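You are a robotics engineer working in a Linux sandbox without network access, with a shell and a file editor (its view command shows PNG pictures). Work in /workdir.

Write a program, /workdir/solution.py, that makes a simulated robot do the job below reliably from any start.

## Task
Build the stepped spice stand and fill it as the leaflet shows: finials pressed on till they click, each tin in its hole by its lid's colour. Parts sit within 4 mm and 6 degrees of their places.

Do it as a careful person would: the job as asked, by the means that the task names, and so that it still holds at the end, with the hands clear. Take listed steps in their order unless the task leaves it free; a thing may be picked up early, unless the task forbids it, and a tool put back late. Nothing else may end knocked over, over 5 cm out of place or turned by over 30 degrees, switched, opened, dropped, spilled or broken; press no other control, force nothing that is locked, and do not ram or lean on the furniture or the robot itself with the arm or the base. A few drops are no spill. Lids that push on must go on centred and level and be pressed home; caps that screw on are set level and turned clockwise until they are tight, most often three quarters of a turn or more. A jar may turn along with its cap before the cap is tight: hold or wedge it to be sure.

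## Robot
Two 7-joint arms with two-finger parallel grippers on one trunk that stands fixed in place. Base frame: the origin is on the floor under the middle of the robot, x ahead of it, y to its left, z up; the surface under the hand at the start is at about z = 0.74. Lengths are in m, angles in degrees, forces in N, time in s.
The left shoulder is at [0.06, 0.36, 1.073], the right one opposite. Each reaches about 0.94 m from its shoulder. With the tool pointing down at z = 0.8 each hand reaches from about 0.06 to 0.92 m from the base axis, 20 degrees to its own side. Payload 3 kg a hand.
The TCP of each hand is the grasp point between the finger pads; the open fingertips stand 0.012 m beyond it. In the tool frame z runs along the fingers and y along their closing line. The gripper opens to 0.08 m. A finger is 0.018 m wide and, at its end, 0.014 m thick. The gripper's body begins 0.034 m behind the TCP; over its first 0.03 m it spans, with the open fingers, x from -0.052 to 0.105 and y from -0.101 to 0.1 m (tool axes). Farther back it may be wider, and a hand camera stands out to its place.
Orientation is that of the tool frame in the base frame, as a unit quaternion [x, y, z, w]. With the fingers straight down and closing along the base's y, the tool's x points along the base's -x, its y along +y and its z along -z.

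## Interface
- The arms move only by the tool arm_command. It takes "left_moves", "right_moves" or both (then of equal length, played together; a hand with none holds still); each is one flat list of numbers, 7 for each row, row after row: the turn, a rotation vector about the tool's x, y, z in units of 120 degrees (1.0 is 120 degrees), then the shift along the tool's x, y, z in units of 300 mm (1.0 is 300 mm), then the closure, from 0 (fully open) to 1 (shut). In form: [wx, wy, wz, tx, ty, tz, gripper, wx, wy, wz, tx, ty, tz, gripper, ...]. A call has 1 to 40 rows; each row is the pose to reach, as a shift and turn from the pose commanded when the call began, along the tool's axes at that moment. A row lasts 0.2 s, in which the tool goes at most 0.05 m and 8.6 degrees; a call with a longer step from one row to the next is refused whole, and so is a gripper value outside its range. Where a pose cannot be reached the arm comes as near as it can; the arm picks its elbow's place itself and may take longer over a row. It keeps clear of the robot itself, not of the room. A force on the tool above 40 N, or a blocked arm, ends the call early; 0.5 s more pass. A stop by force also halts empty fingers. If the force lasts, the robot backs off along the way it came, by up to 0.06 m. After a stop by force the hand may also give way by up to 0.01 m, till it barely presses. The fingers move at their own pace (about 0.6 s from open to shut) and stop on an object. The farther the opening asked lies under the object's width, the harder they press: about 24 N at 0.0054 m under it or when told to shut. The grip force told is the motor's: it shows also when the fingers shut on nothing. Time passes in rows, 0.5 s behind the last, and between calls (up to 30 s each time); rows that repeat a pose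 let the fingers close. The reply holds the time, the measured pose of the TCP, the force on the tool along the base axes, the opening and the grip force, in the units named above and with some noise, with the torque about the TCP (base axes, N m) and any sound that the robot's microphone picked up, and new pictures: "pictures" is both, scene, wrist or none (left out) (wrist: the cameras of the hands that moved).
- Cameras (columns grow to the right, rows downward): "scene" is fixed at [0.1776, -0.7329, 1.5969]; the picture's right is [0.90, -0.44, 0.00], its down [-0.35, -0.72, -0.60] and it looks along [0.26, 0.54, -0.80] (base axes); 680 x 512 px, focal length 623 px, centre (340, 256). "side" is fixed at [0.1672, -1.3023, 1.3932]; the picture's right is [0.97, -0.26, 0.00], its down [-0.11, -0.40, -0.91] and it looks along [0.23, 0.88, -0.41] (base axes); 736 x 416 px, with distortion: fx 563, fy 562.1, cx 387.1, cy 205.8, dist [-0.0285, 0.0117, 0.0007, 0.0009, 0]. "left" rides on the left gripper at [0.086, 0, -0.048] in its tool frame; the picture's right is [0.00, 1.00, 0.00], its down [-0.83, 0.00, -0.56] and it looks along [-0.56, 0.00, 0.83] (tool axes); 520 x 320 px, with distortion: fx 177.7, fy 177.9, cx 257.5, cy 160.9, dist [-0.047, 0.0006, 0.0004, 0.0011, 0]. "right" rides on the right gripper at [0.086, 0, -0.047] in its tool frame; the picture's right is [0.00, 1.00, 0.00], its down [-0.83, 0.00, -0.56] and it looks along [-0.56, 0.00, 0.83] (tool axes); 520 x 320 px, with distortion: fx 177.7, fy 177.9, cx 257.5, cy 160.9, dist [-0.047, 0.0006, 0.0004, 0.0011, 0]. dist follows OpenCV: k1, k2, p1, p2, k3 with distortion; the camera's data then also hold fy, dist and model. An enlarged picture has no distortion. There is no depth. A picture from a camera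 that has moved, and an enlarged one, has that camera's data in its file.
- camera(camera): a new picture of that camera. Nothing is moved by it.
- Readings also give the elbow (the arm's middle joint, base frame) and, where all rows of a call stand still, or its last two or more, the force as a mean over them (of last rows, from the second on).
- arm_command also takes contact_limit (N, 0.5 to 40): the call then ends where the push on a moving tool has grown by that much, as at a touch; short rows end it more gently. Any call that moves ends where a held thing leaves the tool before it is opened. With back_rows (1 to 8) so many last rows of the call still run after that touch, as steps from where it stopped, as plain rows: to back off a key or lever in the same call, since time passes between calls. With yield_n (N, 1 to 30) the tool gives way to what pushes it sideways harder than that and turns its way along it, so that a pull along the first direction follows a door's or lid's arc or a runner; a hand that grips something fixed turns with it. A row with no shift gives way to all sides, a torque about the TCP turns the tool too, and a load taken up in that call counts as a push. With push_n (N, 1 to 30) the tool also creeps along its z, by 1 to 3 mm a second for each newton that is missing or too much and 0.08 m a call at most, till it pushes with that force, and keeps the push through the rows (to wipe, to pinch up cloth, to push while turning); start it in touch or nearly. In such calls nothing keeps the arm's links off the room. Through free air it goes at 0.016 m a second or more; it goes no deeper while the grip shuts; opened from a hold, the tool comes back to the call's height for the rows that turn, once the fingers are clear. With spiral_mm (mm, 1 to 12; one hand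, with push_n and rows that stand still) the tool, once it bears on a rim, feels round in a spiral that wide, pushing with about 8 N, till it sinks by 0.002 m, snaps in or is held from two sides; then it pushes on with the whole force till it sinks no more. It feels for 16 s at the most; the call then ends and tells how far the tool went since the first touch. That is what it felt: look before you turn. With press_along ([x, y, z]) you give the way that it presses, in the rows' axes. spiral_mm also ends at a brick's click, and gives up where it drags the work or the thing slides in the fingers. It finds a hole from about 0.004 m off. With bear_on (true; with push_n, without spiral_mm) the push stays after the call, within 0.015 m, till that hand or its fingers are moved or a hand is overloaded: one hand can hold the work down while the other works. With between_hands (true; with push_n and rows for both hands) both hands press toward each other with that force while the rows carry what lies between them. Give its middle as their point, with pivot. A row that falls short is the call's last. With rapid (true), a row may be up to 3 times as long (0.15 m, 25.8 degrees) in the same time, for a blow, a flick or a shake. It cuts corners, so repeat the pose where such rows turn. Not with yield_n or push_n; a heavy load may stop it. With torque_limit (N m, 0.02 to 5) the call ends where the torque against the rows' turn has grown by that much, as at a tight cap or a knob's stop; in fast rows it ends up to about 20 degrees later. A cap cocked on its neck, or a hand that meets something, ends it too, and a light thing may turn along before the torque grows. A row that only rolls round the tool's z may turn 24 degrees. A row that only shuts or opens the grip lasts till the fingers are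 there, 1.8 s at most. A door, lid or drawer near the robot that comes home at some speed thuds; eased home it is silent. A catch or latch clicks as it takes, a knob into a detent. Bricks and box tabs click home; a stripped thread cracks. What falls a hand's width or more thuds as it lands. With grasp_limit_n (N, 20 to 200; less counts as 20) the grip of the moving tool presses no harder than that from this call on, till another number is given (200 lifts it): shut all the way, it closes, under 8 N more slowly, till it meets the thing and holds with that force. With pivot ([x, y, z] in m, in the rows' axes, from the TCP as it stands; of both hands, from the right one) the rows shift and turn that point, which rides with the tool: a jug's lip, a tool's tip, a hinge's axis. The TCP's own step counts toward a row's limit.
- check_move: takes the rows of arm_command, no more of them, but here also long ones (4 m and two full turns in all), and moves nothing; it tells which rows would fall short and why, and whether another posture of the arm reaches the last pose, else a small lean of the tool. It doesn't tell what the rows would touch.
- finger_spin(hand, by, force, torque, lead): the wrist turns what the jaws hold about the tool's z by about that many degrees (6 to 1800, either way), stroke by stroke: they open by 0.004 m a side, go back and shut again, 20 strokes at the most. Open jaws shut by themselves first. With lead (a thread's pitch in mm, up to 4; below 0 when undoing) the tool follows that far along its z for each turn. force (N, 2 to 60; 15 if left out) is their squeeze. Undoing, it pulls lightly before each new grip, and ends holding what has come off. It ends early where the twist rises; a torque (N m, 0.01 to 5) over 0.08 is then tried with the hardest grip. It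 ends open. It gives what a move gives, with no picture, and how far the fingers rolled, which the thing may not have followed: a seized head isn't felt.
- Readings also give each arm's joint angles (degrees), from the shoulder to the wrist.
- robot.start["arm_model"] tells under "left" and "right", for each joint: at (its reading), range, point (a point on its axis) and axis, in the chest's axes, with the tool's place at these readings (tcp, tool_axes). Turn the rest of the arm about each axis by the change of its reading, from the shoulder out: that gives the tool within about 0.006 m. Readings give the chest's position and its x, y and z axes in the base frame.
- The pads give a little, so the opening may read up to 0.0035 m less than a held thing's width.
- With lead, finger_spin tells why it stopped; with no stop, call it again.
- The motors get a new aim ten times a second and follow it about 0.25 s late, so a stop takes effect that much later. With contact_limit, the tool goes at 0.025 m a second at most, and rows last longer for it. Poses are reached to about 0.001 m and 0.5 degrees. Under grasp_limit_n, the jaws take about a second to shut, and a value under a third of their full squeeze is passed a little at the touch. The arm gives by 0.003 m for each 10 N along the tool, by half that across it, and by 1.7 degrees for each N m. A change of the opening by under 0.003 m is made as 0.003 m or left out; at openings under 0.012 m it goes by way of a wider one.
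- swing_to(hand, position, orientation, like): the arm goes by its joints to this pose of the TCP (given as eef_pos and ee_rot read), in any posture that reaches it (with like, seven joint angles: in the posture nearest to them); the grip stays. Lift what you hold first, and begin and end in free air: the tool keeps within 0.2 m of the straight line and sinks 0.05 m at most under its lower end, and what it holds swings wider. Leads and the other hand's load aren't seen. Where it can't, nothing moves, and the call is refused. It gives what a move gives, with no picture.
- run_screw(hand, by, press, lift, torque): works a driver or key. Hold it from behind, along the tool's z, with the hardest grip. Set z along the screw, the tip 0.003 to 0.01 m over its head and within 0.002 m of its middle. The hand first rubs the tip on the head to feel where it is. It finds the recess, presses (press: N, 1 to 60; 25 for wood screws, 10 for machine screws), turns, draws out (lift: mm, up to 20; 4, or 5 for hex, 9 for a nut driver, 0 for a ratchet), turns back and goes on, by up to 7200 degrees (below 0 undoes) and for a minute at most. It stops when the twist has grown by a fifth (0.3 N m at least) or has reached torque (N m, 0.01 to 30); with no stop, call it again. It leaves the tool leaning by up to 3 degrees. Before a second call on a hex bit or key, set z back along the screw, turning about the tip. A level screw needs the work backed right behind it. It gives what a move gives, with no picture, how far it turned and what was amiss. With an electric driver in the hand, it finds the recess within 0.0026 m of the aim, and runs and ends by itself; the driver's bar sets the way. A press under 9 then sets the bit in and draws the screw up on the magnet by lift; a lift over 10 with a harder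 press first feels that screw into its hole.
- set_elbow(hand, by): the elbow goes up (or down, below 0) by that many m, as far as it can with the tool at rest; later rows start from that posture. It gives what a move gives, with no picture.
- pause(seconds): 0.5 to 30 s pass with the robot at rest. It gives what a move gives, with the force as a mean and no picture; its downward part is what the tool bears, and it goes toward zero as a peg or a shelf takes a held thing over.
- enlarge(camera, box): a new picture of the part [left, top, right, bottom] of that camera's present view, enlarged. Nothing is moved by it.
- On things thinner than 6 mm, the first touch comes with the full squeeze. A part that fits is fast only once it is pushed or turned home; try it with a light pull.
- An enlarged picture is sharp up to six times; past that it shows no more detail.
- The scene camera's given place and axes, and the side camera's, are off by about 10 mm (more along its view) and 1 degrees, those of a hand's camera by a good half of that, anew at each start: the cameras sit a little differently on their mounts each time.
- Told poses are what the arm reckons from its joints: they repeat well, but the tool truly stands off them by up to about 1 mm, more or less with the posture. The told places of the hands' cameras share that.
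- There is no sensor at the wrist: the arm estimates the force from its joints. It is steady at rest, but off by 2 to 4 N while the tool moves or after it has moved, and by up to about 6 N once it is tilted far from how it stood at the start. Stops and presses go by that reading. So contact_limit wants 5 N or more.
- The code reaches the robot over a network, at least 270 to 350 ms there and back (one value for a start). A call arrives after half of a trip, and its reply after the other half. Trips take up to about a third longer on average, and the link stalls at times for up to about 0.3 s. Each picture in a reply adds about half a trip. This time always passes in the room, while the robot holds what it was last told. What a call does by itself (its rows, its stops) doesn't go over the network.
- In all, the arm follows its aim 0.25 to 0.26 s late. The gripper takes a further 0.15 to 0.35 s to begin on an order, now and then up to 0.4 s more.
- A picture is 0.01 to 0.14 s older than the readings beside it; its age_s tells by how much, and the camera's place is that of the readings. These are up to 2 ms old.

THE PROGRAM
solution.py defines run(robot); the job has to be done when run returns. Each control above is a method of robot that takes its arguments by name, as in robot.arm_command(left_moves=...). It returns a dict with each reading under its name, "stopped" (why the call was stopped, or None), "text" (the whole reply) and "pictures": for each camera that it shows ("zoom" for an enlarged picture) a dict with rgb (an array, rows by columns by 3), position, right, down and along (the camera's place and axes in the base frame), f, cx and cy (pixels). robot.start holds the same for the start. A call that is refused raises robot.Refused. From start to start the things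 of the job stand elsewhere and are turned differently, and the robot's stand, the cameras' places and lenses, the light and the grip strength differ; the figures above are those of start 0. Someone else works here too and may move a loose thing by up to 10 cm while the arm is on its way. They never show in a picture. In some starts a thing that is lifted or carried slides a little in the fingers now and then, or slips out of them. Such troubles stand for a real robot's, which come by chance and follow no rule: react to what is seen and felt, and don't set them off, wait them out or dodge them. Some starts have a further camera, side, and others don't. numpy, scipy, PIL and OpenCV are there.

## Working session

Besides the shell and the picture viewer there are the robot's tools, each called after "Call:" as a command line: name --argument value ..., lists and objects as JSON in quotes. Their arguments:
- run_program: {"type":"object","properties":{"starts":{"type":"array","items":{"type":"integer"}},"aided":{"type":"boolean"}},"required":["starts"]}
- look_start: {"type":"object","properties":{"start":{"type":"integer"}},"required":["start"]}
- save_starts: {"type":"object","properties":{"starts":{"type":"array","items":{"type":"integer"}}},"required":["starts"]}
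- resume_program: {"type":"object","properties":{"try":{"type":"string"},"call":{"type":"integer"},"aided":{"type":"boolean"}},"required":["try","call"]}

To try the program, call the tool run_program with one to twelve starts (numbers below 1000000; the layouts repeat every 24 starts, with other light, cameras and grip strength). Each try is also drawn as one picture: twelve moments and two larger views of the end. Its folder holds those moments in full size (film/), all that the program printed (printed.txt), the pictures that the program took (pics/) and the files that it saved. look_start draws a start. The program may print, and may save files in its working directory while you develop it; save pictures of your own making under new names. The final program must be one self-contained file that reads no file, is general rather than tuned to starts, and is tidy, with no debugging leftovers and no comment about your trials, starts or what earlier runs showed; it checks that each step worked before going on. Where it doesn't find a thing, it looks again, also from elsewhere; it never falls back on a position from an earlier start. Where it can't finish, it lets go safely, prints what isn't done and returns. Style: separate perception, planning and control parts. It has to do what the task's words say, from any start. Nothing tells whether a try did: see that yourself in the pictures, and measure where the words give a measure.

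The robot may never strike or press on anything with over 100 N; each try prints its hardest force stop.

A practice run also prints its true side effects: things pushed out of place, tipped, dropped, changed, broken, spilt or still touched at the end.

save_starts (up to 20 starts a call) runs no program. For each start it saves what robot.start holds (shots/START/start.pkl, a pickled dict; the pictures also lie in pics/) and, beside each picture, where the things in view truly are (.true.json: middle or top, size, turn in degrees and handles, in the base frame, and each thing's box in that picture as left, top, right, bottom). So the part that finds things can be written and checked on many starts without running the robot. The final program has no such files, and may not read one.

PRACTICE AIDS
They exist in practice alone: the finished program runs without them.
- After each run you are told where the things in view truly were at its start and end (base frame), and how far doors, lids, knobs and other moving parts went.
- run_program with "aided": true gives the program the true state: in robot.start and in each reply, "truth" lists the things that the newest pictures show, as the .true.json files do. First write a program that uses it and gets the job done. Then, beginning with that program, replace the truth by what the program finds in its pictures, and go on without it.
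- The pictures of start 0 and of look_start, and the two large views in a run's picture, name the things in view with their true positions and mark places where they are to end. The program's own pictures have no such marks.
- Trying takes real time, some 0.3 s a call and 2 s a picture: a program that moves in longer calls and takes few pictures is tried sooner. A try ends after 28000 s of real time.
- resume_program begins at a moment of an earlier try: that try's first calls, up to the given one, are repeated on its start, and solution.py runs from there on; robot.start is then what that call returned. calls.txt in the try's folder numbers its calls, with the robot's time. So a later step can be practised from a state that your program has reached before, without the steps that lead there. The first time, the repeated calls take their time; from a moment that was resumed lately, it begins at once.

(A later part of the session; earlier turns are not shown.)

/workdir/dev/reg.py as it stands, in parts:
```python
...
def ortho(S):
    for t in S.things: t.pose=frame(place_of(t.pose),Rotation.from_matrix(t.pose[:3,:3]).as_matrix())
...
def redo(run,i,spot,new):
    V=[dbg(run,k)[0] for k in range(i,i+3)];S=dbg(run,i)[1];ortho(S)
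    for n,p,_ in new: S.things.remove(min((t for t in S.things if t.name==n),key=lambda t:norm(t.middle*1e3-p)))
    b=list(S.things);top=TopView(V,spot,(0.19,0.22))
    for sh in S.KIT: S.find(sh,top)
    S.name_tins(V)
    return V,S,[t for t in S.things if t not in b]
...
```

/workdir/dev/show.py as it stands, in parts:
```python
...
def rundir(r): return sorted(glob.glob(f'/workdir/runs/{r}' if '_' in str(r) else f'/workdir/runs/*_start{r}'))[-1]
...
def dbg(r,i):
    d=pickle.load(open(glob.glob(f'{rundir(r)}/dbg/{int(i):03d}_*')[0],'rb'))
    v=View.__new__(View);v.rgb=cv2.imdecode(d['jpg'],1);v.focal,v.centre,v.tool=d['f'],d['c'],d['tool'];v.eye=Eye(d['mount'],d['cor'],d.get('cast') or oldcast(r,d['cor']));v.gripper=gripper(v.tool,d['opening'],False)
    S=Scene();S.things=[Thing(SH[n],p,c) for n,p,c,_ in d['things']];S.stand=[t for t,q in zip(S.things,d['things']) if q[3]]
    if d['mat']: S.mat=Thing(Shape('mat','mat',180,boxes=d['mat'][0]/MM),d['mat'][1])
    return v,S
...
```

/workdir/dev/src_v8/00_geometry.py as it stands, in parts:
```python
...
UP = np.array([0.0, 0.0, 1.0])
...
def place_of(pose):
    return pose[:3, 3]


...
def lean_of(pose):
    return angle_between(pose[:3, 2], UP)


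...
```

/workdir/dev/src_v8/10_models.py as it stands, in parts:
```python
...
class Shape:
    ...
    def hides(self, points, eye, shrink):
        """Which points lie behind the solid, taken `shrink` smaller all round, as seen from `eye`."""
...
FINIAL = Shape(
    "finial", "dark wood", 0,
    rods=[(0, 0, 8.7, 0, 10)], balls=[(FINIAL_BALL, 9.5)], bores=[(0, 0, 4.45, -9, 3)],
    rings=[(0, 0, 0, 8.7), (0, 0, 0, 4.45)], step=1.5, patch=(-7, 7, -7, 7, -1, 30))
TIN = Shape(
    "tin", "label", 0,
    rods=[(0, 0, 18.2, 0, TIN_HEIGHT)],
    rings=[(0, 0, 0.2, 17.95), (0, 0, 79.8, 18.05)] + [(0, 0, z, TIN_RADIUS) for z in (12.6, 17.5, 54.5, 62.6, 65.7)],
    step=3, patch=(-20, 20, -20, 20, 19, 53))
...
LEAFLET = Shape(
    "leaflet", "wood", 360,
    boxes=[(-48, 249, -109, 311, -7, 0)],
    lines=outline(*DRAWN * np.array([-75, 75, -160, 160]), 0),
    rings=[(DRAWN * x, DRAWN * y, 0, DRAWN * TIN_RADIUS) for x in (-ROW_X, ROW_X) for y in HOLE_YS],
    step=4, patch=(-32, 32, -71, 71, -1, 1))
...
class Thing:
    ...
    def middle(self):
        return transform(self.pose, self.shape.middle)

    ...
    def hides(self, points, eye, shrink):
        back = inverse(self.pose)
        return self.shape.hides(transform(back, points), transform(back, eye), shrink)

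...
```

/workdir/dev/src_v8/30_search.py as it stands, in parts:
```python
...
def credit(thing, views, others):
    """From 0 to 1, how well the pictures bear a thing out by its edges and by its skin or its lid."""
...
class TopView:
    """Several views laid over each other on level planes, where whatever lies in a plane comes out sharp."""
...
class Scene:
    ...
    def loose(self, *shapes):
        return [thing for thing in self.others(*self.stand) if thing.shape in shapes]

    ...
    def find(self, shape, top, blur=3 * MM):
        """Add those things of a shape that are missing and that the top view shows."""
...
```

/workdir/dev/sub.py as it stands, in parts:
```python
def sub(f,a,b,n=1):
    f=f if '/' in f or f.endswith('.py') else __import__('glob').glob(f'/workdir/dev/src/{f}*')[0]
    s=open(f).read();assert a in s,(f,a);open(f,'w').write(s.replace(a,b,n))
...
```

```bash
cd /workdir/dev; grep -v "    arm" ../runs/056_start92/trace.txt | grep -v "sight\|INSERTED" | sed -n 8,40p | cut -c1-170; grep -h SURVEY ../runs/070_*/trace.txt | cut -c1-60; grep -l "missing {'finial'" ../runs/070_*/trace.txt; python3 show.py 056_start92 38r 39r 40r 39
```

```text
 188.4 c80 INSPECT [0.71 0.01] gone [] new [('finial', [541.0, -147.0, 768.0], 87)] missing {} #38
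 188.4 c82 TAKE stepped side left 4.0 [12.  0. 66.] at [ 480.63 -210.86  798.83] lean 0 1 0
 213.7 c86 TOOK stepped side moved [ 0.82  0.98 -0.27  0.1  -0.1   0.14] cr 0.78  #41
 226.4 c94 SEATED left side True [ 0.09 -0.07  0.12  0.05  0.18  0.2 ] 0.65 #44 cpu 91
 226.4 c94 TROUBLE bring no way to take the finial
 243.7 c101 INSPECT [ 0.54 -0.15] gone [] new [] missing {} #46
 243.7 c101 TROUBLE bring no way to take the finial
 257.4 c107 INSPECT [ 0.54 -0.15] gone ['finial'] new [] missing {'finial': 1} #50
 278.8 c113 INSPECT [ 0.46 -0.25] gone [] new [] missing {'finial': 1} #53
 297.9 c119 INSPECT [0.46 0.01] gone [] new [] missing {'finial': 1} #56
 313.5 c125 INSPECT [ 0.71 -0.25] gone [] new [('finial', [748.0, -297.0, 764.0], 0)] missing {} #59
 313.5 c127 TAKE stepped side right 1.2 [12.  0. 66.] at [ 481.11 -260.66  799.52] lean 0 1 1
 325.3 c131 TOOK stepped side moved [-0.15  0.22 -0.2   0.1   0.04  0.06] cr 0.78  #62
 337.1 c139 SEATED right side True [-0.41  0.34  0.22  0.13  0.2  -0.21] 0.63 #65 cpu 139
 337.1 c141 TAKE riser block right 2.7 [ 0.  0. 23.] at [ 575.49 -402.31  769.15] lean 6 -41 91
 348.2 c146 TOOK riser block moved [-0.09 -0.62 -0.88 -0.25  0.04  0.19] cr 0.98  #66
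 365.9 c158 SEATED riser True [-0.27  0.8   0.09 -0.03  0.08  0.1 ] 0.91 #72 cpu 140
 365.9 c160 TAKE holed rail right 2.2 [ 0.   0.  14.2] at [621.85  -9.22 755.31] lean 0 -179 0
 377.3 c165 TOOK holed rail moved [-0.04  0.55  0.94 -0.13  0.25 -0.05] cr 0.92  #74
 395.8 c177 SEATED front rail True [-0.35  0.12  0.24 -0.01  0.11 -0.17] 0.93 #80 cpu 141
 395.8 c179 TAKE holed rail right 2.0 [ 0.   0.  14.2] at [708.23  -8.19 755.07] lean 0 1 1
 406.6 c184 TOOK holed rail moved [-0.47  0.29  0.98 -0.02  0.02  0.01] cr 0.97  #82
 421.0 c195 SEATED back rail True [ 0.31  0.21  0.29 -0.07  0.08  0.08] 0.91 #88 cpu 142
 421.0 c197 TAKE finial right 2.3 [ 0.  0. 17.] at [ 589.05 -247.48  763.78] lean 0 60 136
 431.6 c201 TOOK finial moved [ 0.04  0.12 -0.24 -0.01 -0.09 -0.02] cr 0.91  #90
 447.3 c210 SEATED front left finial True [-0.21 -0.56  0.81 -0.11 -0.02  0.  ] 0.83 #93 cpu 143
 447.3 c212 TAKE finial right 1.7 [ 0.  0. 17.] at [ 617.55 -187.18  763.59] lean 0 15 46
 458.4 c216 TOOK finial moved [-0.2  -0.16  0.58 -0.02  0.04  0.01] cr 0.88  #94
 470.7 c224 SEATED front right finial True [-0.06 -0.67  0.78 -0.02  0.22 -0.  ] 0.69 #97 cpu 144
 470.7 c226 TAKE finial right 2.2 [ 0.  0. 17.] at [ 687.57 -196.4   763.56] lean 0 60 91
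 479.8 c230 TOOK finial moved [ 0.2   0.18 -0.11  0.06  0.06  0.05] cr 0.9  #98
 493.7 c238 SEATED back left finial True [-0.22 -0.41  0.89 -0.12 -0.09 -0.  ] 0.73 #101 cpu 145
 502.8 c242 PRESSED True
  62.7 c38 SURVEY {} [-7.41  3.5   0.39 -0.5  -0.85 -0.03 -0
  65.2 c38 SURVEY {} [ 1.    0.45 -4.61  0.18  0.37  0.35  0
  66.3 c38 SURVEY {} [ 3.75 -2.25  2.38  0.24  0.12 -0.32 -0
  65.0 c38 SURVEY {} [ 1.66 -4.7  -1.29 -0.05 -0.15  0.2   0
  65.3 c38 SURVEY {} [-0.4   3.02  5.66 -0.36  0.   -0.1  -0
  63.2 c38 SURVEY {} [ 1.03 -3.83 -5.29 -0.04 -0.21 -0.05  0
  68.0 c38 SURVEY {} [ 2.23  3.48 -3.3  -0.03 -0.22 -0.31  0
  66.1 c38 SURVEY {} [-0.74 -4.36  4.19 -0.16 -0.11 -0.29 -0
  65.6 c38 SURVEY {} [-7.43  4.94  1.26  0.07  0.07 -0.19 -0
  66.4 c38 SURVEY {} [-0.33  3.67  6.99 -0.32  0.25  0.66 -0
  65.5 c38 SURVEY {} [-7.18 -2.17 -8.63 -0.1  -0.15  0.55  0
  66.4 c38 SURVEY {} [-5.33  2.88 -1.22  0.02  0.6  -0.46 -0
```

View /tmp/a.png

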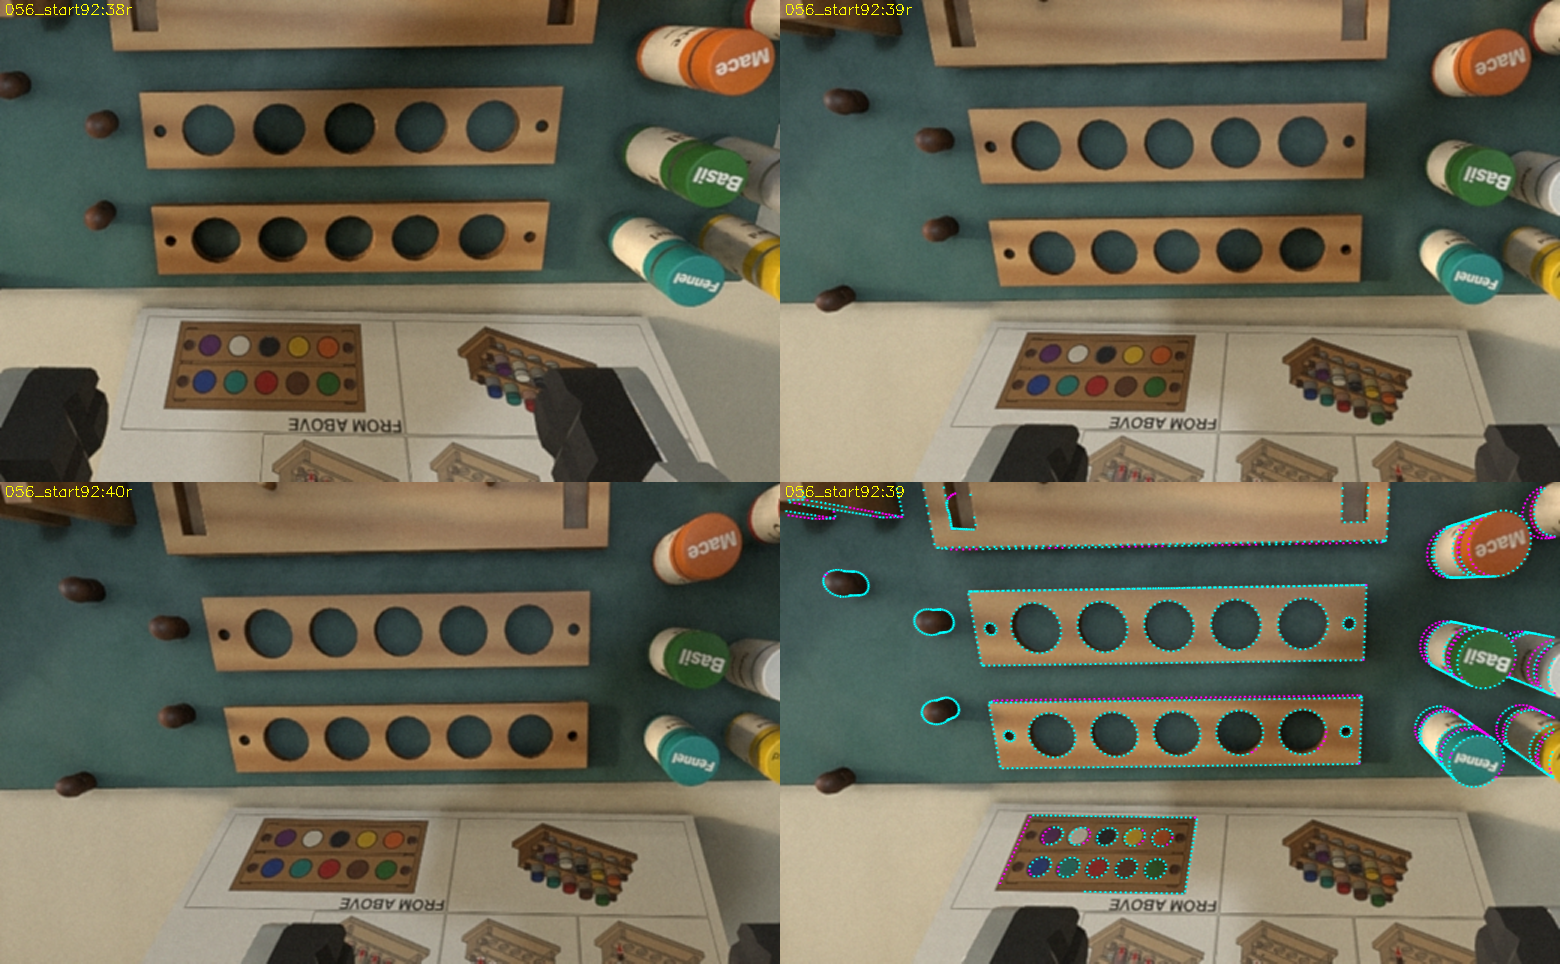

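```bash
cd /workdir/dev; sed -n 232,412p src/30_search.py; ls ../runs/056_start92/dbg | head -24; cat > /tmp/x.py <<'EOF'
from reg import *
for run in ('056_start91','056_start92'):
    V,S,got=redo(run,38,np.array([.71,.01]) if run[-1]=='2' else np.array([.68,0]),[('finial',[541,-147,768] if run[-1]=='2' else [509,-161,768],0)])
    print(run,[(t.name,(t.middle*1e3).round(),round(lean_of(t.pose)),round(float(credit(t,V,S.things)),2)) for t in got])
    ids=sorted(int(p.split('/')[-1][:3]) for p in glob.glob(f'{rundir(run)}/dbg/*survey*'))
    V=[dbg(run,i)[0] for i in ids];S=dbg(run,ids[-1])[1];ortho(S);b=list(S.things)
    high=[v for v in V if place_of(v.pose)[2]>1.1]
    top=TopView(high,S.stand[0].middle[:2]+(.08,-.04),(.3,.56),S.loose(LEAFLET));S.find(FINIAL,top)
    print(len(high),[(t.name,(t.middle*1e3).round(),round(lean_of(t.pose)),round(float(credit(t,high,S.things)),2)) for t in S.things if t not in b])
EOF
./py /tmp/x.py
```

```text
class Scene:
    """What is known of the things on the table. `stand` holds the plinth and what is seated on it."""

    KIT = {PLINTH: 1, LEAFLET: 1, RAIL: 2, SIDE: 2, RISER: 1, TIN: 10, FINIAL: 4}
    PARTS = (RAIL, SIDE, RISER, TIN, FINIAL)

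    def __init__(self):
        self.things, self.stand, self.mat = [], [], None

    def others(self, *things):
        return [other for other in self.things if other not in things]

    def loose(self, *shapes):
        return [thing for thing in self.others(*self.stand) if thing.shape in shapes]

    def missing(self, shape):
        return self.KIT[shape] - sum(thing.shape is shape for thing in self.things)

    def missing_parts(self):
        return sum(map(self.missing, self.PARTS))

    def inside_mat(self, points):
        """How far within the mat's edge points lie, seen from above."""
        local = transform(inverse(self.mat.pose), np.atleast_2d(points))
        return (self.mat.shape.high[:2] - abs(local[:, :2])).min(axis=1)

    def beneath(self, thing):
        """The parts that a part lies over."""
        if thing.shape not in self.PARTS:
            return []
        return [other for other in self.others(*self.loose(LEAFLET)) if thing.near(other) and thing.lies_over(other)]

    def grounds(self, top):
        """The heights at which a thing may rest: on the mat, on the table and, in a close view, on other things."""
        near = [thing for thing in self.others(*self.loose(LEAFLET)) if top.covers(thing.middle, -thing.shape.radius)]
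        summit = max((thing.corners[:, 2].max() for thing in near if top.close), default=MAT_Z)
        return [MAT_Z, TABLE_Z, *np.arange(MAT_Z + 9 * MM, summit + 4 * MM, 9 * MM)]

    def may_rest(self, thing, ground):
        if any(leaflet.hides(thing.middle[None], thing.middle + (-1, 0, 1), 0.0)[0] for leaflet in self.loose(LEAFLET)):
            return False
        if ground > MAT_Z:
            return any(other.distance(thing.surface - 6 * MM * UP).min() < 0 for other in self.beneath(thing))
        if self.mat is None:
            return ground == MAT_Z
        inside = self.inside_mat(thing.middle)[0]
        return inside > -12 * MM if ground == MAT_Z else inside < 8 * MM

    def looseness(self, thing):
        """How freely a resting thing may move in a fit: it is level unless it lies on the mat's edge or a thing."""
        if thing.shape is FINIAL and lean_of(thing.pose) > 100:  # on its ball it rests at any slant
            return 6, 6, 2, 25, 25, 25
        inside = self.inside_mat(thing.corners) if self.mat else np.ones(1)
        level = inside.min() > 0 or inside.max() < 0 or (thing.shape.period == 0 and lean_of(thing.pose) < 20)
        if thing not in self.stand:
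            level &= not self.beneath(thing)
        return (6, 6, 0.7, 0.3, 0.3, 5) if level else (6, 6, 5, 8, 8, 5)

    def settle(self, thing, views, blur):
        """Fit a resting thing to the views, and tell how well they bear it out."""
        fit([Group([thing], self.looseness(thing))], views, self.things, blur)
        return credit(thing, views, self.things)

    def weigh(self, thing, views, blur):
        """The best of a guess and of what it is easily mistaken for, with its worth.

        A guess is worth less if it is mostly hidden, or lies over other things, whose edges might pass for its own.
        """
        def worth_of(twin):
            worth = self.settle(twin, views, blur)
            if self.beneath(twin):
                worth *= 0.65 if twin.shape is FINIAL else 0.8
            shown, whole = (edge_support([twin], views, others)[1] for others in (self.things, []))
            return worth * min(1.0, shown / (0.45 * whole + 1))

        def best(poses):
            twins = [Thing(thing.shape, pose) for pose in poses]
            return max(((worth_of(twin), twin) for twin in twins), key=lambda pair: pair[0])

        worth, thing = best(look_alikes(thing))
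        for _ in range(2):
            if thing.shape in (RAIL, FINIAL) and 0.25 < worth < 0.8:
                worth, thing = best(near_misses(thing))
        return worth, thing

    def fit_held(self, thing, tool, views, blur):
        """Fit a held thing, which may have slid down between the pads, and tell how well its edges match."""
        best, held = (-1.0, thing.pose), thing.pose
        for slide in (0, 6, 12, 18):
            if best[0] < SURE:
                thing.pose = shift(z=-slide * MM) @ held
                fit([Group([thing], (3, 0.7, 1.5 + slide / 4, 0.7, 4, 0.7), tool)], views, self.things, blur)
                support = edge_support([thing], views, self.things)[0] - slide / 200
                best = max(best, (support, thing.pose), key=lambda pair: pair[0])
        support, thing.pose = best
        return support

    def has_room(self, thing, slack=3.5 * MM):
        """Whether a thing is clear of the others. Tins give way in their holes, and the leaflet is known roughly."""
        leeway = {LEAFLET: 4, TIN: 2 if thing.shape is TIN else 1}
        return all(overlap(thing, other) < slack * leeway.get(other.shape, 1) for other in self.things)

    def guesses(self, shape, rest, top):
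        """Where the top view may show a missing thing that rests so, the likeliest place first."""
        grounds = self.grounds(top) if self.missing(shape) else []
        scored = [(score, pose, ground) for ground in grounds for score, pose in top.guesses(shape, rest, ground, 70)]
        for _, pose, ground in sorted(scored, key=lambda guess: -guess[0]):
            if self.has_room(guess := Thing(shape, pose), 4.4 * MM) and self.may_rest(guess, ground):
                yield guess

    def find(self, shape, top, blur=3 * MM):
        """Add those things of a shape that are missing and that the top view shows."""
        doubtful = []
        for rest in range(len(RESTS[shape])):
            patience = len(doubtful) + (24 if top.close else 4 + self.missing(shape))
            for guess in self.guesses(shape, rest, top):
                worth, thing = self.weigh(guess, top.views, blur)
                if worth > SURE and self.has_room(thing):
                    self.things.append(thing)
                else:
                    doubtful.append((worth, thing))
                if len(doubtful) >= patience or not self.missing(shape):
                    break
        for worth, thing in sorted(doubtful, key=lambda pair: -pair[0]):
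            if self.missing(shape) and worth > LIKELY and self.has_room(thing):
                self.things.append(thing)

    def find_at(self, thing, views):
        """Add a missing thing if the views show its edges right where it is supposed to be."""
        if self.missing(thing.shape) and self.has_room(thing):
            fit([Group([thing], SNUG)], views, self.things, 2 * MM)
            support, count = edge_support([thing], views, self.things)
            if support > LIKELY and count > 100:
                self.things.append(thing)

    def review(self, top):
        """Fit the stand and the loose things in a top view anew, and forget those that have gone."""
        if top.covers(self.stand[0].middle, -0.05):
            self.refind_stand(top)
        for thing in self.loose(*self.PARTS):
            if top.covers(thing.middle, 0.03) and self.settle(thing, top.views, 2 * MM) < LIKELY:
                self.things.remove(thing)

    def refind_stand(self, top):
        """Fit the stand where it was or, if it isn't there, wherever the top view shows a plinth."""
        def tried_at(pose):
            parts = [Thing(thing.shape, pose @ inverse(self.stand[0].pose) @ thing.pose) for thing in self.stand]
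            fit([Group(parts, (6, 6, 0.3, 0.05, 0.05, 3))], top.views, self.others(*self.stand), 3 * MM)
            return edge_support(parts, top.views, parts + self.others(*self.stand))[0], parts

        trials = [tried_at(self.stand[0].pose)]
        if trials[0][0] < SURE:
            guesses = top.guesses(PLINTH, 0, MAT_Z, 3)
            trials += [tried_at(pose @ turn(z=flip)) for _, pose in guesses for flip in (0, 180)]
        support, parts = max(trials, key=lambda trial: trial[0])
        if support > LIKELY:
            for thing, part in zip(self.stand, parts):
                thing.pose = part.pose

    def confirm_colour(self, tin, views):
        """Whether a close view bears out a tin's colour; if not, it swaps colours with the tin that had its own.

        The lid's top may glare, so its side is used, set against the cream label in the same light.
        """
        lid, label = (tin_tint(tin, views, self.things, *span) for span in ((67, 79), (20, 52)))
        if lid is None or label is None:
            return True
        tins = self.loose(TIN)
        misses = colour_misses(lid - label + SKINS["label"][0], [other.colour for other in tins])[0]
        best = tins[np.argmin(misses - [0.25 * (other is tin) for other in tins])]
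        tin.colour, best.colour = best.colour, tin.colour
        return best is tin

    def name_tins(self, views):
        """Give the tins that have no colour yet one of those that are left; forget those that fit none."""
        tints = {tin: tin_tint(tin, views, self.things) for tin in self.loose(TIN) if not tin.colour}
        seen = [tin for tin in tints if tints[tin] is not None]
        left = [colour for colour in LIDS if all(thing.colour != colour for thing in self.things)]
        for tin, colour, miss in zip(seen, *name_colours([tints[tin] for tin in seen], left)):
            tin.colour = colour if miss < 0.45 else ""
        self.things = [thing for thing in self.things if thing.colour or thing.shape is not TIN]
001_survey.pkl
002_survey.pkl
003_survey.pkl
004_survey.pkl
005_survey.pkl
006_survey.pkl
007_survey.pkl
008_survey.pkl
009_survey.pkl
010_survey.pkl
011_survey.pkl
012_survey.pkl
013_survey.pkl
014_survey.pkl
015_survey.pkl
016_survey.pkl
017_survey.pkl
018_survey.pkl
019_survey.pkl
020_inspect.pkl
021_inspect.pkl
022_inspect.pkl
023_inspect.pkl
024_inspect.pkl
056_start91 []
11 [('finial', array([ 708., -249.,  763.]), 0, 0.65)]
056_start92 [('finial', array([ 541., -147.,  768.]), 87, 0.85)]
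11 [('finial', array([ 747., -297.,  764.]), 0, 0.79)]
```

```bash
cd /workdir/dev; cat > /tmp/y.py <<'EOF'
from sub import *
sub('30','''        leeway = {LEAFLET: 4, TIN: 2 if thing.shape is TIN else 1}
''','''        if thing.shape is FINIAL and self.stand[0].hides(thing.middle[None], thing.middle + UP, 0.0)[0]:
            return False  # a slot's dark end looks like one, but is just too narrow for it
        leeway = {LEAFLET: 4, TIN: 2 if thing.shape is TIN else 1}
''')
EOF
./py /tmp/y.py; ./py /tmp/x.py; cat src/00_geometry.py src/20_vision.py src/50_control.py
```

```text
056_start91 []
11 [('finial', array([ 708., -249.,  763.]), 0, 0.65)]
056_start92 []
11 [('finial', array([ 747., -297.,  764.]), 0, 0.79)]
"""Build the stepped spice stand and fill it as its leaflet shows.

The file has six parts: geometry, models of the things, perception, planning, control and the job.
Poses are 4 x 4 matrices in the base frame; lengths are in metres and angles in degrees.
"""
from contextlib import suppress
from dataclasses import dataclass, field, replace
from functools import cache, cached_property
from itertools import compress, islice, pairwise, product

import cv2
import numpy as np
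from scipy.optimize import linear_sum_assignment
from scipy.spatial import KDTree
from scipy.spatial.transform import Rotation

# ======================================================================================
# Geometry
# ======================================================================================

MM = 0.001
UP = np.array([0.0, 0.0, 1.0])


def frame(position=(0, 0, 0), rotation=None):
    pose = np.eye(4)
    pose[:3, 3] = position
    if rotation is not None:
        pose[:3, :3] = rotation
    return pose


def shift(x=0.0, y=0.0, z=0.0):
    return frame((x, y, z))


def turn(x=0.0, y=0.0, z=0.0):
    """The pose that turns by the rotation vector (x, y, z)."""
    return frame(rotation=Rotation.from_rotvec([x, y, z], degrees=True).as_matrix())


def about(point, motion):
    """The same turn, about a point instead of the origin."""
    return frame(point) @ motion @ frame(-point)


def inverse(pose):
    return np.linalg.inv(pose)


def transform(pose, points):
    return np.asarray(points) @ pose[:3, :3].T + pose[:3, 3]


def place_of(pose):
    return pose[:3, 3]


def turn_vector(pose):
    return Rotation.from_matrix(pose[:3, :3]).as_rotvec(degrees=True)


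def norm(vectors):
    return np.linalg.norm(vectors, axis=-1)


def unit(vectors):
    return vectors / np.maximum(norm(vectors), 1e-12)[..., None]


def wrap(angle, period=360.0):
    return (angle + period / 2) % period - period / 2


def bearing(vector):
    return float(np.degrees(np.arctan2(vector[1], vector[0])))


def angle_between(a, b):
    return float(np.degrees(np.arccos(np.clip(unit(a) @ unit(b), -1, 1))))


def swing(a, b):
    """The least turn that takes direction a to direction b."""
    return turn(*unit(np.cross(a, b)) * angle_between(a, b))


def lean_of(pose):
    return angle_between(pose[:3, 2], UP)


def heading_of(pose):
    """The turn about the vertical that remains once the pose is set level."""
    return bearing((swing(pose[:3, 2], UP) @ pose)[:3, 0])


def pose_gap(a, b):
    """Distance and angle between two poses."""
    return norm(place_of(a) - place_of(b)), norm(turn_vector(inverse(a) @ b))


FINGERS_DOWN = turn(y=180)


def tool_pose(position, heading, tilt=0.0):
    """Fingers down, the hand's camera looking towards `heading`; `tilt` raises the camera's side."""
    return frame(position) @ turn(z=heading) @ turn(y=tilt) @ FINGERS_DOWN


# ======================================================================================
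# Perception: pictures, and fitting models to their edges
# ======================================================================================

def camera_pose(picture):
    axes = np.column_stack([picture["right"], picture["down"], picture["along"]])
    return frame(picture["position"], Rotation.from_matrix(axes).as_matrix())


@dataclass(eq=False)
class Eye:
    """A hand's camera: its told mount, how its true mount differs from that, and its colour cast."""
    mount: np.ndarray
    correction: np.ndarray = field(default_factory=frame)
    cast: tuple = (0.0, 0.0, 0.0)

    def tint(self, rgb):
        """Colours as (red over green, blue over green, brightness), all logarithms, with the cast taken out."""
        logs = np.log(np.concatenate([rgb, rgb.mean(axis=-1, keepdims=True)], axis=-1) + 6)
        return logs[..., [0, 2, 3]] - logs[..., 1:2] * np.float32([1, 1, 0]) - np.float32(self.cast)


class View:
    """An enlarged picture from a hand's camera."""

    def __init__(self, picture, eye, opening):
        self.rgb, self.eye = picture["rgb"], eye
        self.focal, self.centre = picture["f"], np.array([picture["cx"], picture["cy"]]) - 0.5
        self.tool = camera_pose(picture) @ inverse(eye.mount)
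        self.gripper = gripper(self.tool, opening, whole=False)

    @property
    def pose(self):
        return self.tool @ self.eye.mount @ self.eye.correction

    @cached_property
    def smooth(self):
        return cv2.GaussianBlur(self.rgb, (0, 0), 0.7)

    @cached_property
    def coarse(self):
        return cv2.GaussianBlur(self.smooth, (0, 0), self.focal / 400)

    @cached_property
    def slopes(self):
        """The change of colour from column to column and from row to row, in 64ths."""
        smooth = cv2.GaussianBlur(np.float32(self.rgb), (0, 0), 0.7)
        return [np.int16(cv2.Sobel(smooth, -1, dx, 1 - dx, ksize=3, scale=8)) for dx in (1, 0)]

    @cached_property
    def grain(self):
        """The slope from which on a change of colour counts as an edge."""
        return max(128.0, 1.5 * float(np.median(np.hypot(*map(norm, self.slopes)))))

    def project(self, points):
        """Pixels and depths of points, and which of them fall into the picture."""
        local = transform(inverse(self.pose), points)
        depth = np.maximum(local[..., 2], 0.01)
        pixels = self.focal * local[..., :2] / depth[..., None] + self.centre
        within = (pixels > 3).all(axis=-1) & (pixels < np.array(self.rgb.shape[1::-1]) - 4).all(axis=-1)
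        return pixels, depth, within & (local[..., 2] > 0.01)

    def sees(self, points, thing, others):
        """Which of a thing's points are in the picture and not hidden by it, by others or by the hand."""
        seen, eye = self.project(points)[2], place_of(self.pose)
        blockers = [(thing, 0.3 * MM), (self.gripper, -1.5 * MM)] + [(other, 0.1 * MM) for other in others]
        sight = thing.middle - eye
        for rank, (blocker, shrink) in enumerate(blockers):
            offset = blocker.middle - eye
            miss = norm(offset - np.clip(offset @ sight / (sight @ sight), 0, 1) * sight)
            if seen.any() and miss < blocker.shape.radius + thing.shape.radius and (rank == 0 or blocker is not thing):
                seen[seen] = ~blocker.hides(points[seen], eye, shrink)
        return seen

    def mask(self, things):
        """The pixels that the hand and the things' boxes cover."""
        mask = np.zeros(self.rgb.shape[:2], np.uint8)
        for thing in [self.gripper, *things]:
            for box in thing.shape.boxes:
                corners = np.array(list(product(*(box.reshape(3, 2) + (-2 * MM, 2 * MM)))))
                pixels = self.project(transform(thing.pose, corners))[0]
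                cv2.fillConvexPoly(mask, cv2.convexHull(pixels.round().astype(np.int32)), 255)
        return mask

    @staticmethod
    def sample(image, pixels):
        grid = np.atleast_3d(pixels) if pixels.ndim == 3 else pixels[None]
        values = cv2.remap(image, grid.astype(np.float32), None, cv2.INTER_LINEAR, borderMode=cv2.BORDER_REPLICATE)
        return np.float32(values if pixels.ndim == 3 else values[0])

    def edges_across(self, pixels, normals, reach):
        """Offsets and strengths (0 to 1) of the edges that cross each normal within `reach` pixels."""
        step = 0.5 if reach < 8 else 1.0
        offsets = step * np.arange(-int(reach / step) - 2, int(reach / step) + 3)
        ways = np.c_[-normals[:, 1], normals[:, 0]]
        line = pixels[:, None] + offsets[:, None] * normals[:, None]
        lines = [line + k * ways[:, None] for k in (-1.5, 0, 1.5)]
        gx, gy = (sum(self.sample(slope, line) for line in lines) / 3 for slope in self.slopes)
        across = norm(gx * normals[:, 0, None, None] + gy * normals[:, 1, None, None])
        along = norm(gx * ways[:, 0, None, None] + gy * ways[:, 1, None, None])
        before, here, after = across[:, :-2], across[:, 1:-1], across[:, 2:]
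        peak = (here > before) & (here >= after)
        bend = np.minimum(before - 2 * here + after, -1e-6)
        place = offsets[1:-1] + step * np.clip(0.5 * (before - after) / bend, -1, 1)
        sharp = np.maximum(here - 1.5 * along[:, 1:-1], 0)
        strongest = cv2.dilate(here, np.ones((1, int(6 / step) + 1), np.uint8)) + 1e-6
        return place, peak * sharp ** 2 / (sharp ** 2 + self.grain ** 2) * np.minimum(2 * here / strongest, 1) ** 2


class Trace:
    """A thing's visible contour in one view, with the picture's edges near it."""

    def __init__(self, thing, view, others, blur):
        points, ways = thing.shape.contour(transform(inverse(thing.pose), place_of(view.pose)))
        points, ways = transform(thing.pose, points), ways @ thing.pose[:3, :3].T
        pixels, depth, _ = view.project(points)
        strides = (view.project(points + 0.1 * MM * ways)[0] - pixels) * thing.shape.step / (0.1 * MM)
        seen = view.sees(points, thing, others)
        self.view, self.points, self.count = view, points[seen], int(seen.sum())
        if self.count:
            self.normals = unit(strides[seen]) @ [[0, 1], [-1, 0]]
            self.weight = np.minimum(norm(strides[seen]) / 3, 1)
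            self.blur = np.clip(blur * view.focal / depth[seen], 0.6, 30)
            self.offsets, self.strengths = view.edges_across(pixels[seen], self.normals, 2.5 * self.blur.max())

    def rates(self):
        """How far each point moves along its normal, in pixels, for a metre along the base's axes."""
        pose = self.view.pose
        local = transform(inverse(pose), self.points)
        rates = np.c_[self.normals, -(self.normals * local[:, :2]).sum(axis=1) / local[:, 2]]
        return (rates * self.view.focal / local[:, 2:]) @ pose[:3, :3].T

    def jacobian(self, axes):
        """Pixel motion for a shift along and a turn (radians) about the given axes."""
        rates = self.rates()
        return np.c_[rates @ axes[:3, :3], np.cross(self.points - place_of(axes), rates) @ axes[:3, :3]]

    def pull(self, moved):
        """Where the nearby edges draw each point, and how firmly, once the points have moved so far."""
        share = self.strengths * np.exp(-0.5 * ((self.offsets - moved[:, None]) / self.blur[:, None]) ** 2)
        total = share.sum(axis=1) + 1e-9
        return (share * self.offsets).sum(axis=1) / total, self.weight * total / (total + 0.15) / (2 * self.blur) ** 2

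    def matches(self):
        return (self.strengths * (np.abs(self.offsets) < np.maximum(self.blur, 1.2)[:, None])).max(axis=1)


@dataclass
class Group:
    """Things that move as one in a fit, within `spread` (3 shifts in mm, 3 turns) along `axes`."""
    things: list
    spread: tuple
    axes: np.ndarray = None


def stiffness(spread):
    return 1 / np.r_[np.array(spread[:3]) * MM, np.radians(spread[3:])] ** 2


def small_motion(twist):
    return frame(twist[:3]) @ turn(*np.degrees(twist[3:]))


def fit(groups, views, others, blur, eye=None):
    """Move the groups, and with `eye` that camera's mount, till their contours lie on the pictures' edges.

    `blur` is about how far off they may be; it is narrowed step by step.
    """
    members = [thing for group in groups for thing in group.things]
    scene = members + [other for other in others if other not in members]
    axes = [frame(group.things[0].middle) if group.axes is None else group.axes for group in groups]
    springs = np.concatenate([stiffness(group.spread) for group in groups] + [stiffness((6, 6, 12, 1, 1, 1))])
    total = np.zeros(len(springs))
    for width in np.r_[np.geomspace(blur, 0.25 * MM, 2 + int(np.log(blur / (0.25 * MM)) / 0.55)), 0.2 * MM]:
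        traces, rows = [], []
        for k, group in enumerate(groups):
            for thing, view in product(group.things, views):
                trace = Trace(thing, view, scene, width)
                if trace.count:
                    row = np.zeros((trace.count, len(springs)))
                    row[:, 6 * k:6 * k + 6] = trace.jacobian(axes[k])
                    if view.eye is eye:
                        row[:, -6:] = -trace.jacobian(view.pose)
                    traces.append(trace)
                    rows.append(row)
        step = np.zeros(len(springs))
        for _ in range(5):
            matrix, vector = np.diag(springs), -springs * total
            for trace, row in zip(traces, rows):
                target, firmness = trace.pull(row @ step)
                matrix = matrix + row.T @ (row * firmness[:, None])
                vector = vector + row.T @ (target * firmness)
            step = np.linalg.solve(matrix, vector)
        total += step
        for k, group in enumerate(groups):
            motion = small_motion(step[6 * k:6 * k + 6])
            for thing in group.things:
                thing.pose = axes[k] @ motion @ inverse(axes[k]) @ thing.pose
            axes[k] = frame(place_of(axes[k] @ motion), axes[k][:3, :3])
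        if eye:
            eye.correction = eye.correction @ small_motion(step[-6:])


def edge_support(things, views, others, slack=0.6 * MM):
    """The share of the things' visible contour that lies on edges, and how many points that is."""
    traces = [trace for thing, view in product(things, views) if (trace := Trace(thing, view, others, slack)).count]
    count = sum(trace.weight.sum() for trace in traces)
    return sum(trace.weight @ trace.matches() for trace in traces) / max(count, 1e-9), count



# ======================================================================================
# Control: one hand and its camera
# ======================================================================================

class Trouble(Exception):
    """A step did not work; `place` is where to look for what went wrong."""

    def __init__(self, text, place=None):
        super().__init__(text)
        self.place = place


@dataclass
class Load:
    """A held thing, its pose in the tool frame, its width between the pads, and the pose it was taken from.

    clung: how often it has stayed on a finger when the hand opened.
    """
    thing: Thing
    pose: np.ndarray
    width: float
    origin: np.ndarray
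    clung: int = 0


class Aim:
    """The pose last commanded, from which all moves count.

    No reading tells it and every landing scatters round it, so a Kalman filter estimates it from the landings.
    """
    SCATTER = np.diag(1 / stiffness((0.4, 0.4, 0.5, 0.25, 0.25, 0.25)))

    def __init__(self, pose):
        self.pose, self.doubt = pose, 9 * self.SCATTER

    def move_to(self, pose):
        carry = np.eye(6)
        carry[:3, 3:] = np.cross(place_of(pose) - place_of(self.pose), np.eye(3))
        self.pose, self.doubt = pose, carry @ self.doubt @ carry.T + 0.03 * self.SCATTER

    def learn(self, landing):
        miss = np.r_[place_of(landing) - place_of(self.pose), np.radians(turn_vector(landing @ inverse(self.pose)))]
        gain = self.doubt @ np.linalg.inv(self.doubt + self.SCATTER)
        step = small_motion(gain @ miss)
        self.pose = frame(place_of(self.pose) + place_of(step), step[:3, :3] @ self.pose[:3, :3])
        self.doubt = self.doubt - gain @ self.doubt


class Hand:
    """One arm with its gripper and camera."""

    FULL_OPENING, ROWS = 0.08, 20

    def __init__(self, robot, name):
        self.robot, self.name, self.arm = robot, name, Arm(name, robot.start["chest position"])
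        self.load, self.closure, self.clicked = None, 0.0, False
        self.read(robot.start)
        self.posture = [float(angle) for angle in robot.start[f"{name}_joint angles"]]
        self.aim, self.lens = Aim(self.pose), robot.start["pictures"][name]
        self.eye = Eye(inverse(self.pose) @ camera_pose(self.lens))

    def read(self, reply):
        self.pose = frame(reply[f"{self.name}_eef_pos"], Rotation.from_quat(reply[f"{self.name}_ee_rot"]).as_matrix())
        self.opening = reply[f"{self.name}_gripper_width"]
        if self.load:
            self.load.thing.pose = self.pose @ self.load.pose

    def poses_along(self, corners, stride, twist):
        """Poses from the aim along straight lines between the corners, in steps no longer than these."""
        poses = [self.aim.pose]
        for corner in corners:
            poses += self.arm.way(poses[-1], corner, stride, twist)
        return poses[1:]

    def moves(self, poses):
        """The poses as the robot takes them: as rows that count from the aim, and may turn past half a circle."""
        rows, spin = [], np.zeros(3)
        for step in (inverse(self.aim.pose) @ pose for pose in poses):
            short = turn_vector(step)
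            spin = min(short, short - 360 * unit(short), key=lambda vector: norm(vector - spin))
            rows += [*spin / 120, *place_of(step) / 0.3, self.closure]
        return {f"{self.name}_moves": [float(number) for number in rows]}

    def reaches(self, corners):
        """Whether the arm would get round the corners from its present posture; nothing moves."""
        try:
            return "fall short" not in self.robot.check_move(**self.moves(self.poses_along(corners, 0.2, 35)))["text"]
        except self.robot.Refused:  # too long to be checked
            return True

    def follow(self, poses, **options):
        """Pass through the poses, a row each. Returns the last reply; it tells if the way was cut short."""
        for first in range(0, len(poses), self.ROWS):
            part = poses[first:first + self.ROWS]
            try:
                reply = self.robot.arm_command(**self.moves(part), **options)
            except self.robot.Refused as refusal:
                raise Trouble(f"a move was refused: {refusal}", place_of(self.pose)) from refusal
            self.read(reply)
            self.clicked |= any(sound in str(reply.get("heard", "")) for sound in ("snap", "click"))
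            self.aim.move_to(part[-1])
            distance, angle = pose_gap(self.pose, part[-1])
            if reply["stopped"] or "push_n" in options or distance > 8 * MM or angle > 4:
                self.aim = Aim(self.pose)
                break
        if self.load and self.opening < self.load.width - 6 * MM:
            raise Trouble(f"the {self.load.thing.name} slipped out of the fingers", self.load.thing.middle)
        return reply

    def travel(self, corners, stride=45 * MM):
        """Move through free air, along straight lines between the corners."""
        poses = self.poses_along(corners, min(stride, 35 * MM) if self.load else stride, 8)
        stopped = self.follow(poses + poses[-1:])["stopped"]
        distance, angle = pose_gap(self.pose, corners[-1])
        if stopped:
            raise Trouble(f"the {self.name} hand was stopped: {stopped}", place_of(self.pose))
        if distance > 8 * MM or angle > 4:
            self.untangle()
            raise Trouble(f"the {self.name} arm fell short", place_of(corners[-1]))
        self.aim.learn(self.pose)

    def untangle(self):
        """Lift the hand as far as it goes, and swing the arm by its joints into a posture like its first."""
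        for _ in range(5):
            self.follow([shift(z=min(30 * MM, 1.1 - self.pose[2, 3])) @ self.pose])
        goal = self.arm.at_ease
        with suppress(self.robot.Refused):
            self.read(self.robot.swing_to(hand=self.name, position=place_of(goal).tolist(), like=self.posture,
                                          orientation=Rotation.from_matrix(goal[:3, :3]).as_quat().tolist()))
        self.aim = Aim(self.pose)

    def creep(self, corners, stride, limit):
        """Move slowly along straight lines between the corners, and stop at a push of `limit`."""
        return self.follow(self.poses_along(corners, stride, 2), contact_limit=limit)

    def bear_down(self, poses, force, **options):
        """Pass through the poses while pushing down with a force, also if the hand leans."""
        if lean_of(self.pose @ FINGERS_DOWN) > 10:
            options["press_along"] = (-self.aim.pose[2, :3]).tolist()
        self.follow(poses, push_n=force, **options)

    def feel_in(self):
        """Push lightly and, if the held part doesn't sink, feel round for the hole that it has just missed."""
        height = self.pose[2, 3]
        self.bear_down([self.aim.pose] * 4, 8)
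        if self.pose[2, 3] > height - 3 * MM:
            self.bear_down([self.aim.pose] * 3, 9, spiral_mm=3)

    def set_opening(self, width):
        self.closure = float(np.clip(1 - width / self.FULL_OPENING, 0, 1))
        self.follow([self.aim.pose] * 2)

    def grip(self, load):
        """Shut the fingers, and tell whether they have the thing between them."""
        self.set_opening(0.0)
        self.load = load if -5 * MM < self.opening - load.width < 3 * MM else None
        return self.load is load

    def carried_off(self, load):
        """Whether a thing that was let go has come along on a finger; if so, it is gripped again."""
        return self.grip(replace(load, clung=load.clung + 1))

    def look(self, points):
        """An enlarged picture of the part of the camera's view in which the points lie."""
        local = transform(inverse(self.pose @ self.eye.mount @ self.eye.correction), points)
        slopes = local[:, :2] / np.maximum(local[:, 2:], 0.01)
        r = np.minimum(norm(slopes), 2.2)[:, None]
        k1, k2 = self.lens["dist"][:2]
        bent = unit(slopes) * r * (1 + k1 * r ** 2 + k2 * r ** 4)
        pixels = bent * self.lens["f"] + (self.lens["cx"], self.lens["cy"])
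        size = np.array(self.lens["rgb"].shape[1::-1])
        low = np.clip(pixels.min(axis=0), 0, size - 20)
        high = np.clip(pixels.max(axis=0), low + 20, size)
        picture = self.robot.enlarge(camera=self.name, box=[int(n) for n in (*low, *high)])["pictures"]["zoom"]
        view = View(picture, self.eye, self.opening)
        if self.load:
            self.load.thing.pose = view.tool @ self.load.pose
        return view

    def stance_to_see(self, camera, heading, tilt):
        """The tool pose that puts the camera at a point, or as near to it as the arm reaches."""
        pose = tool_pose((0, 0, 0), heading, tilt)
        pose = frame(camera - place_of(pose @ self.eye.mount)) @ pose
        while self.arm.stretch(pose) > 0.68:
            pose = shift(*0.01 * unit(self.arm.shoulder - place_of(pose))[:2]) @ pose
        return pose
```

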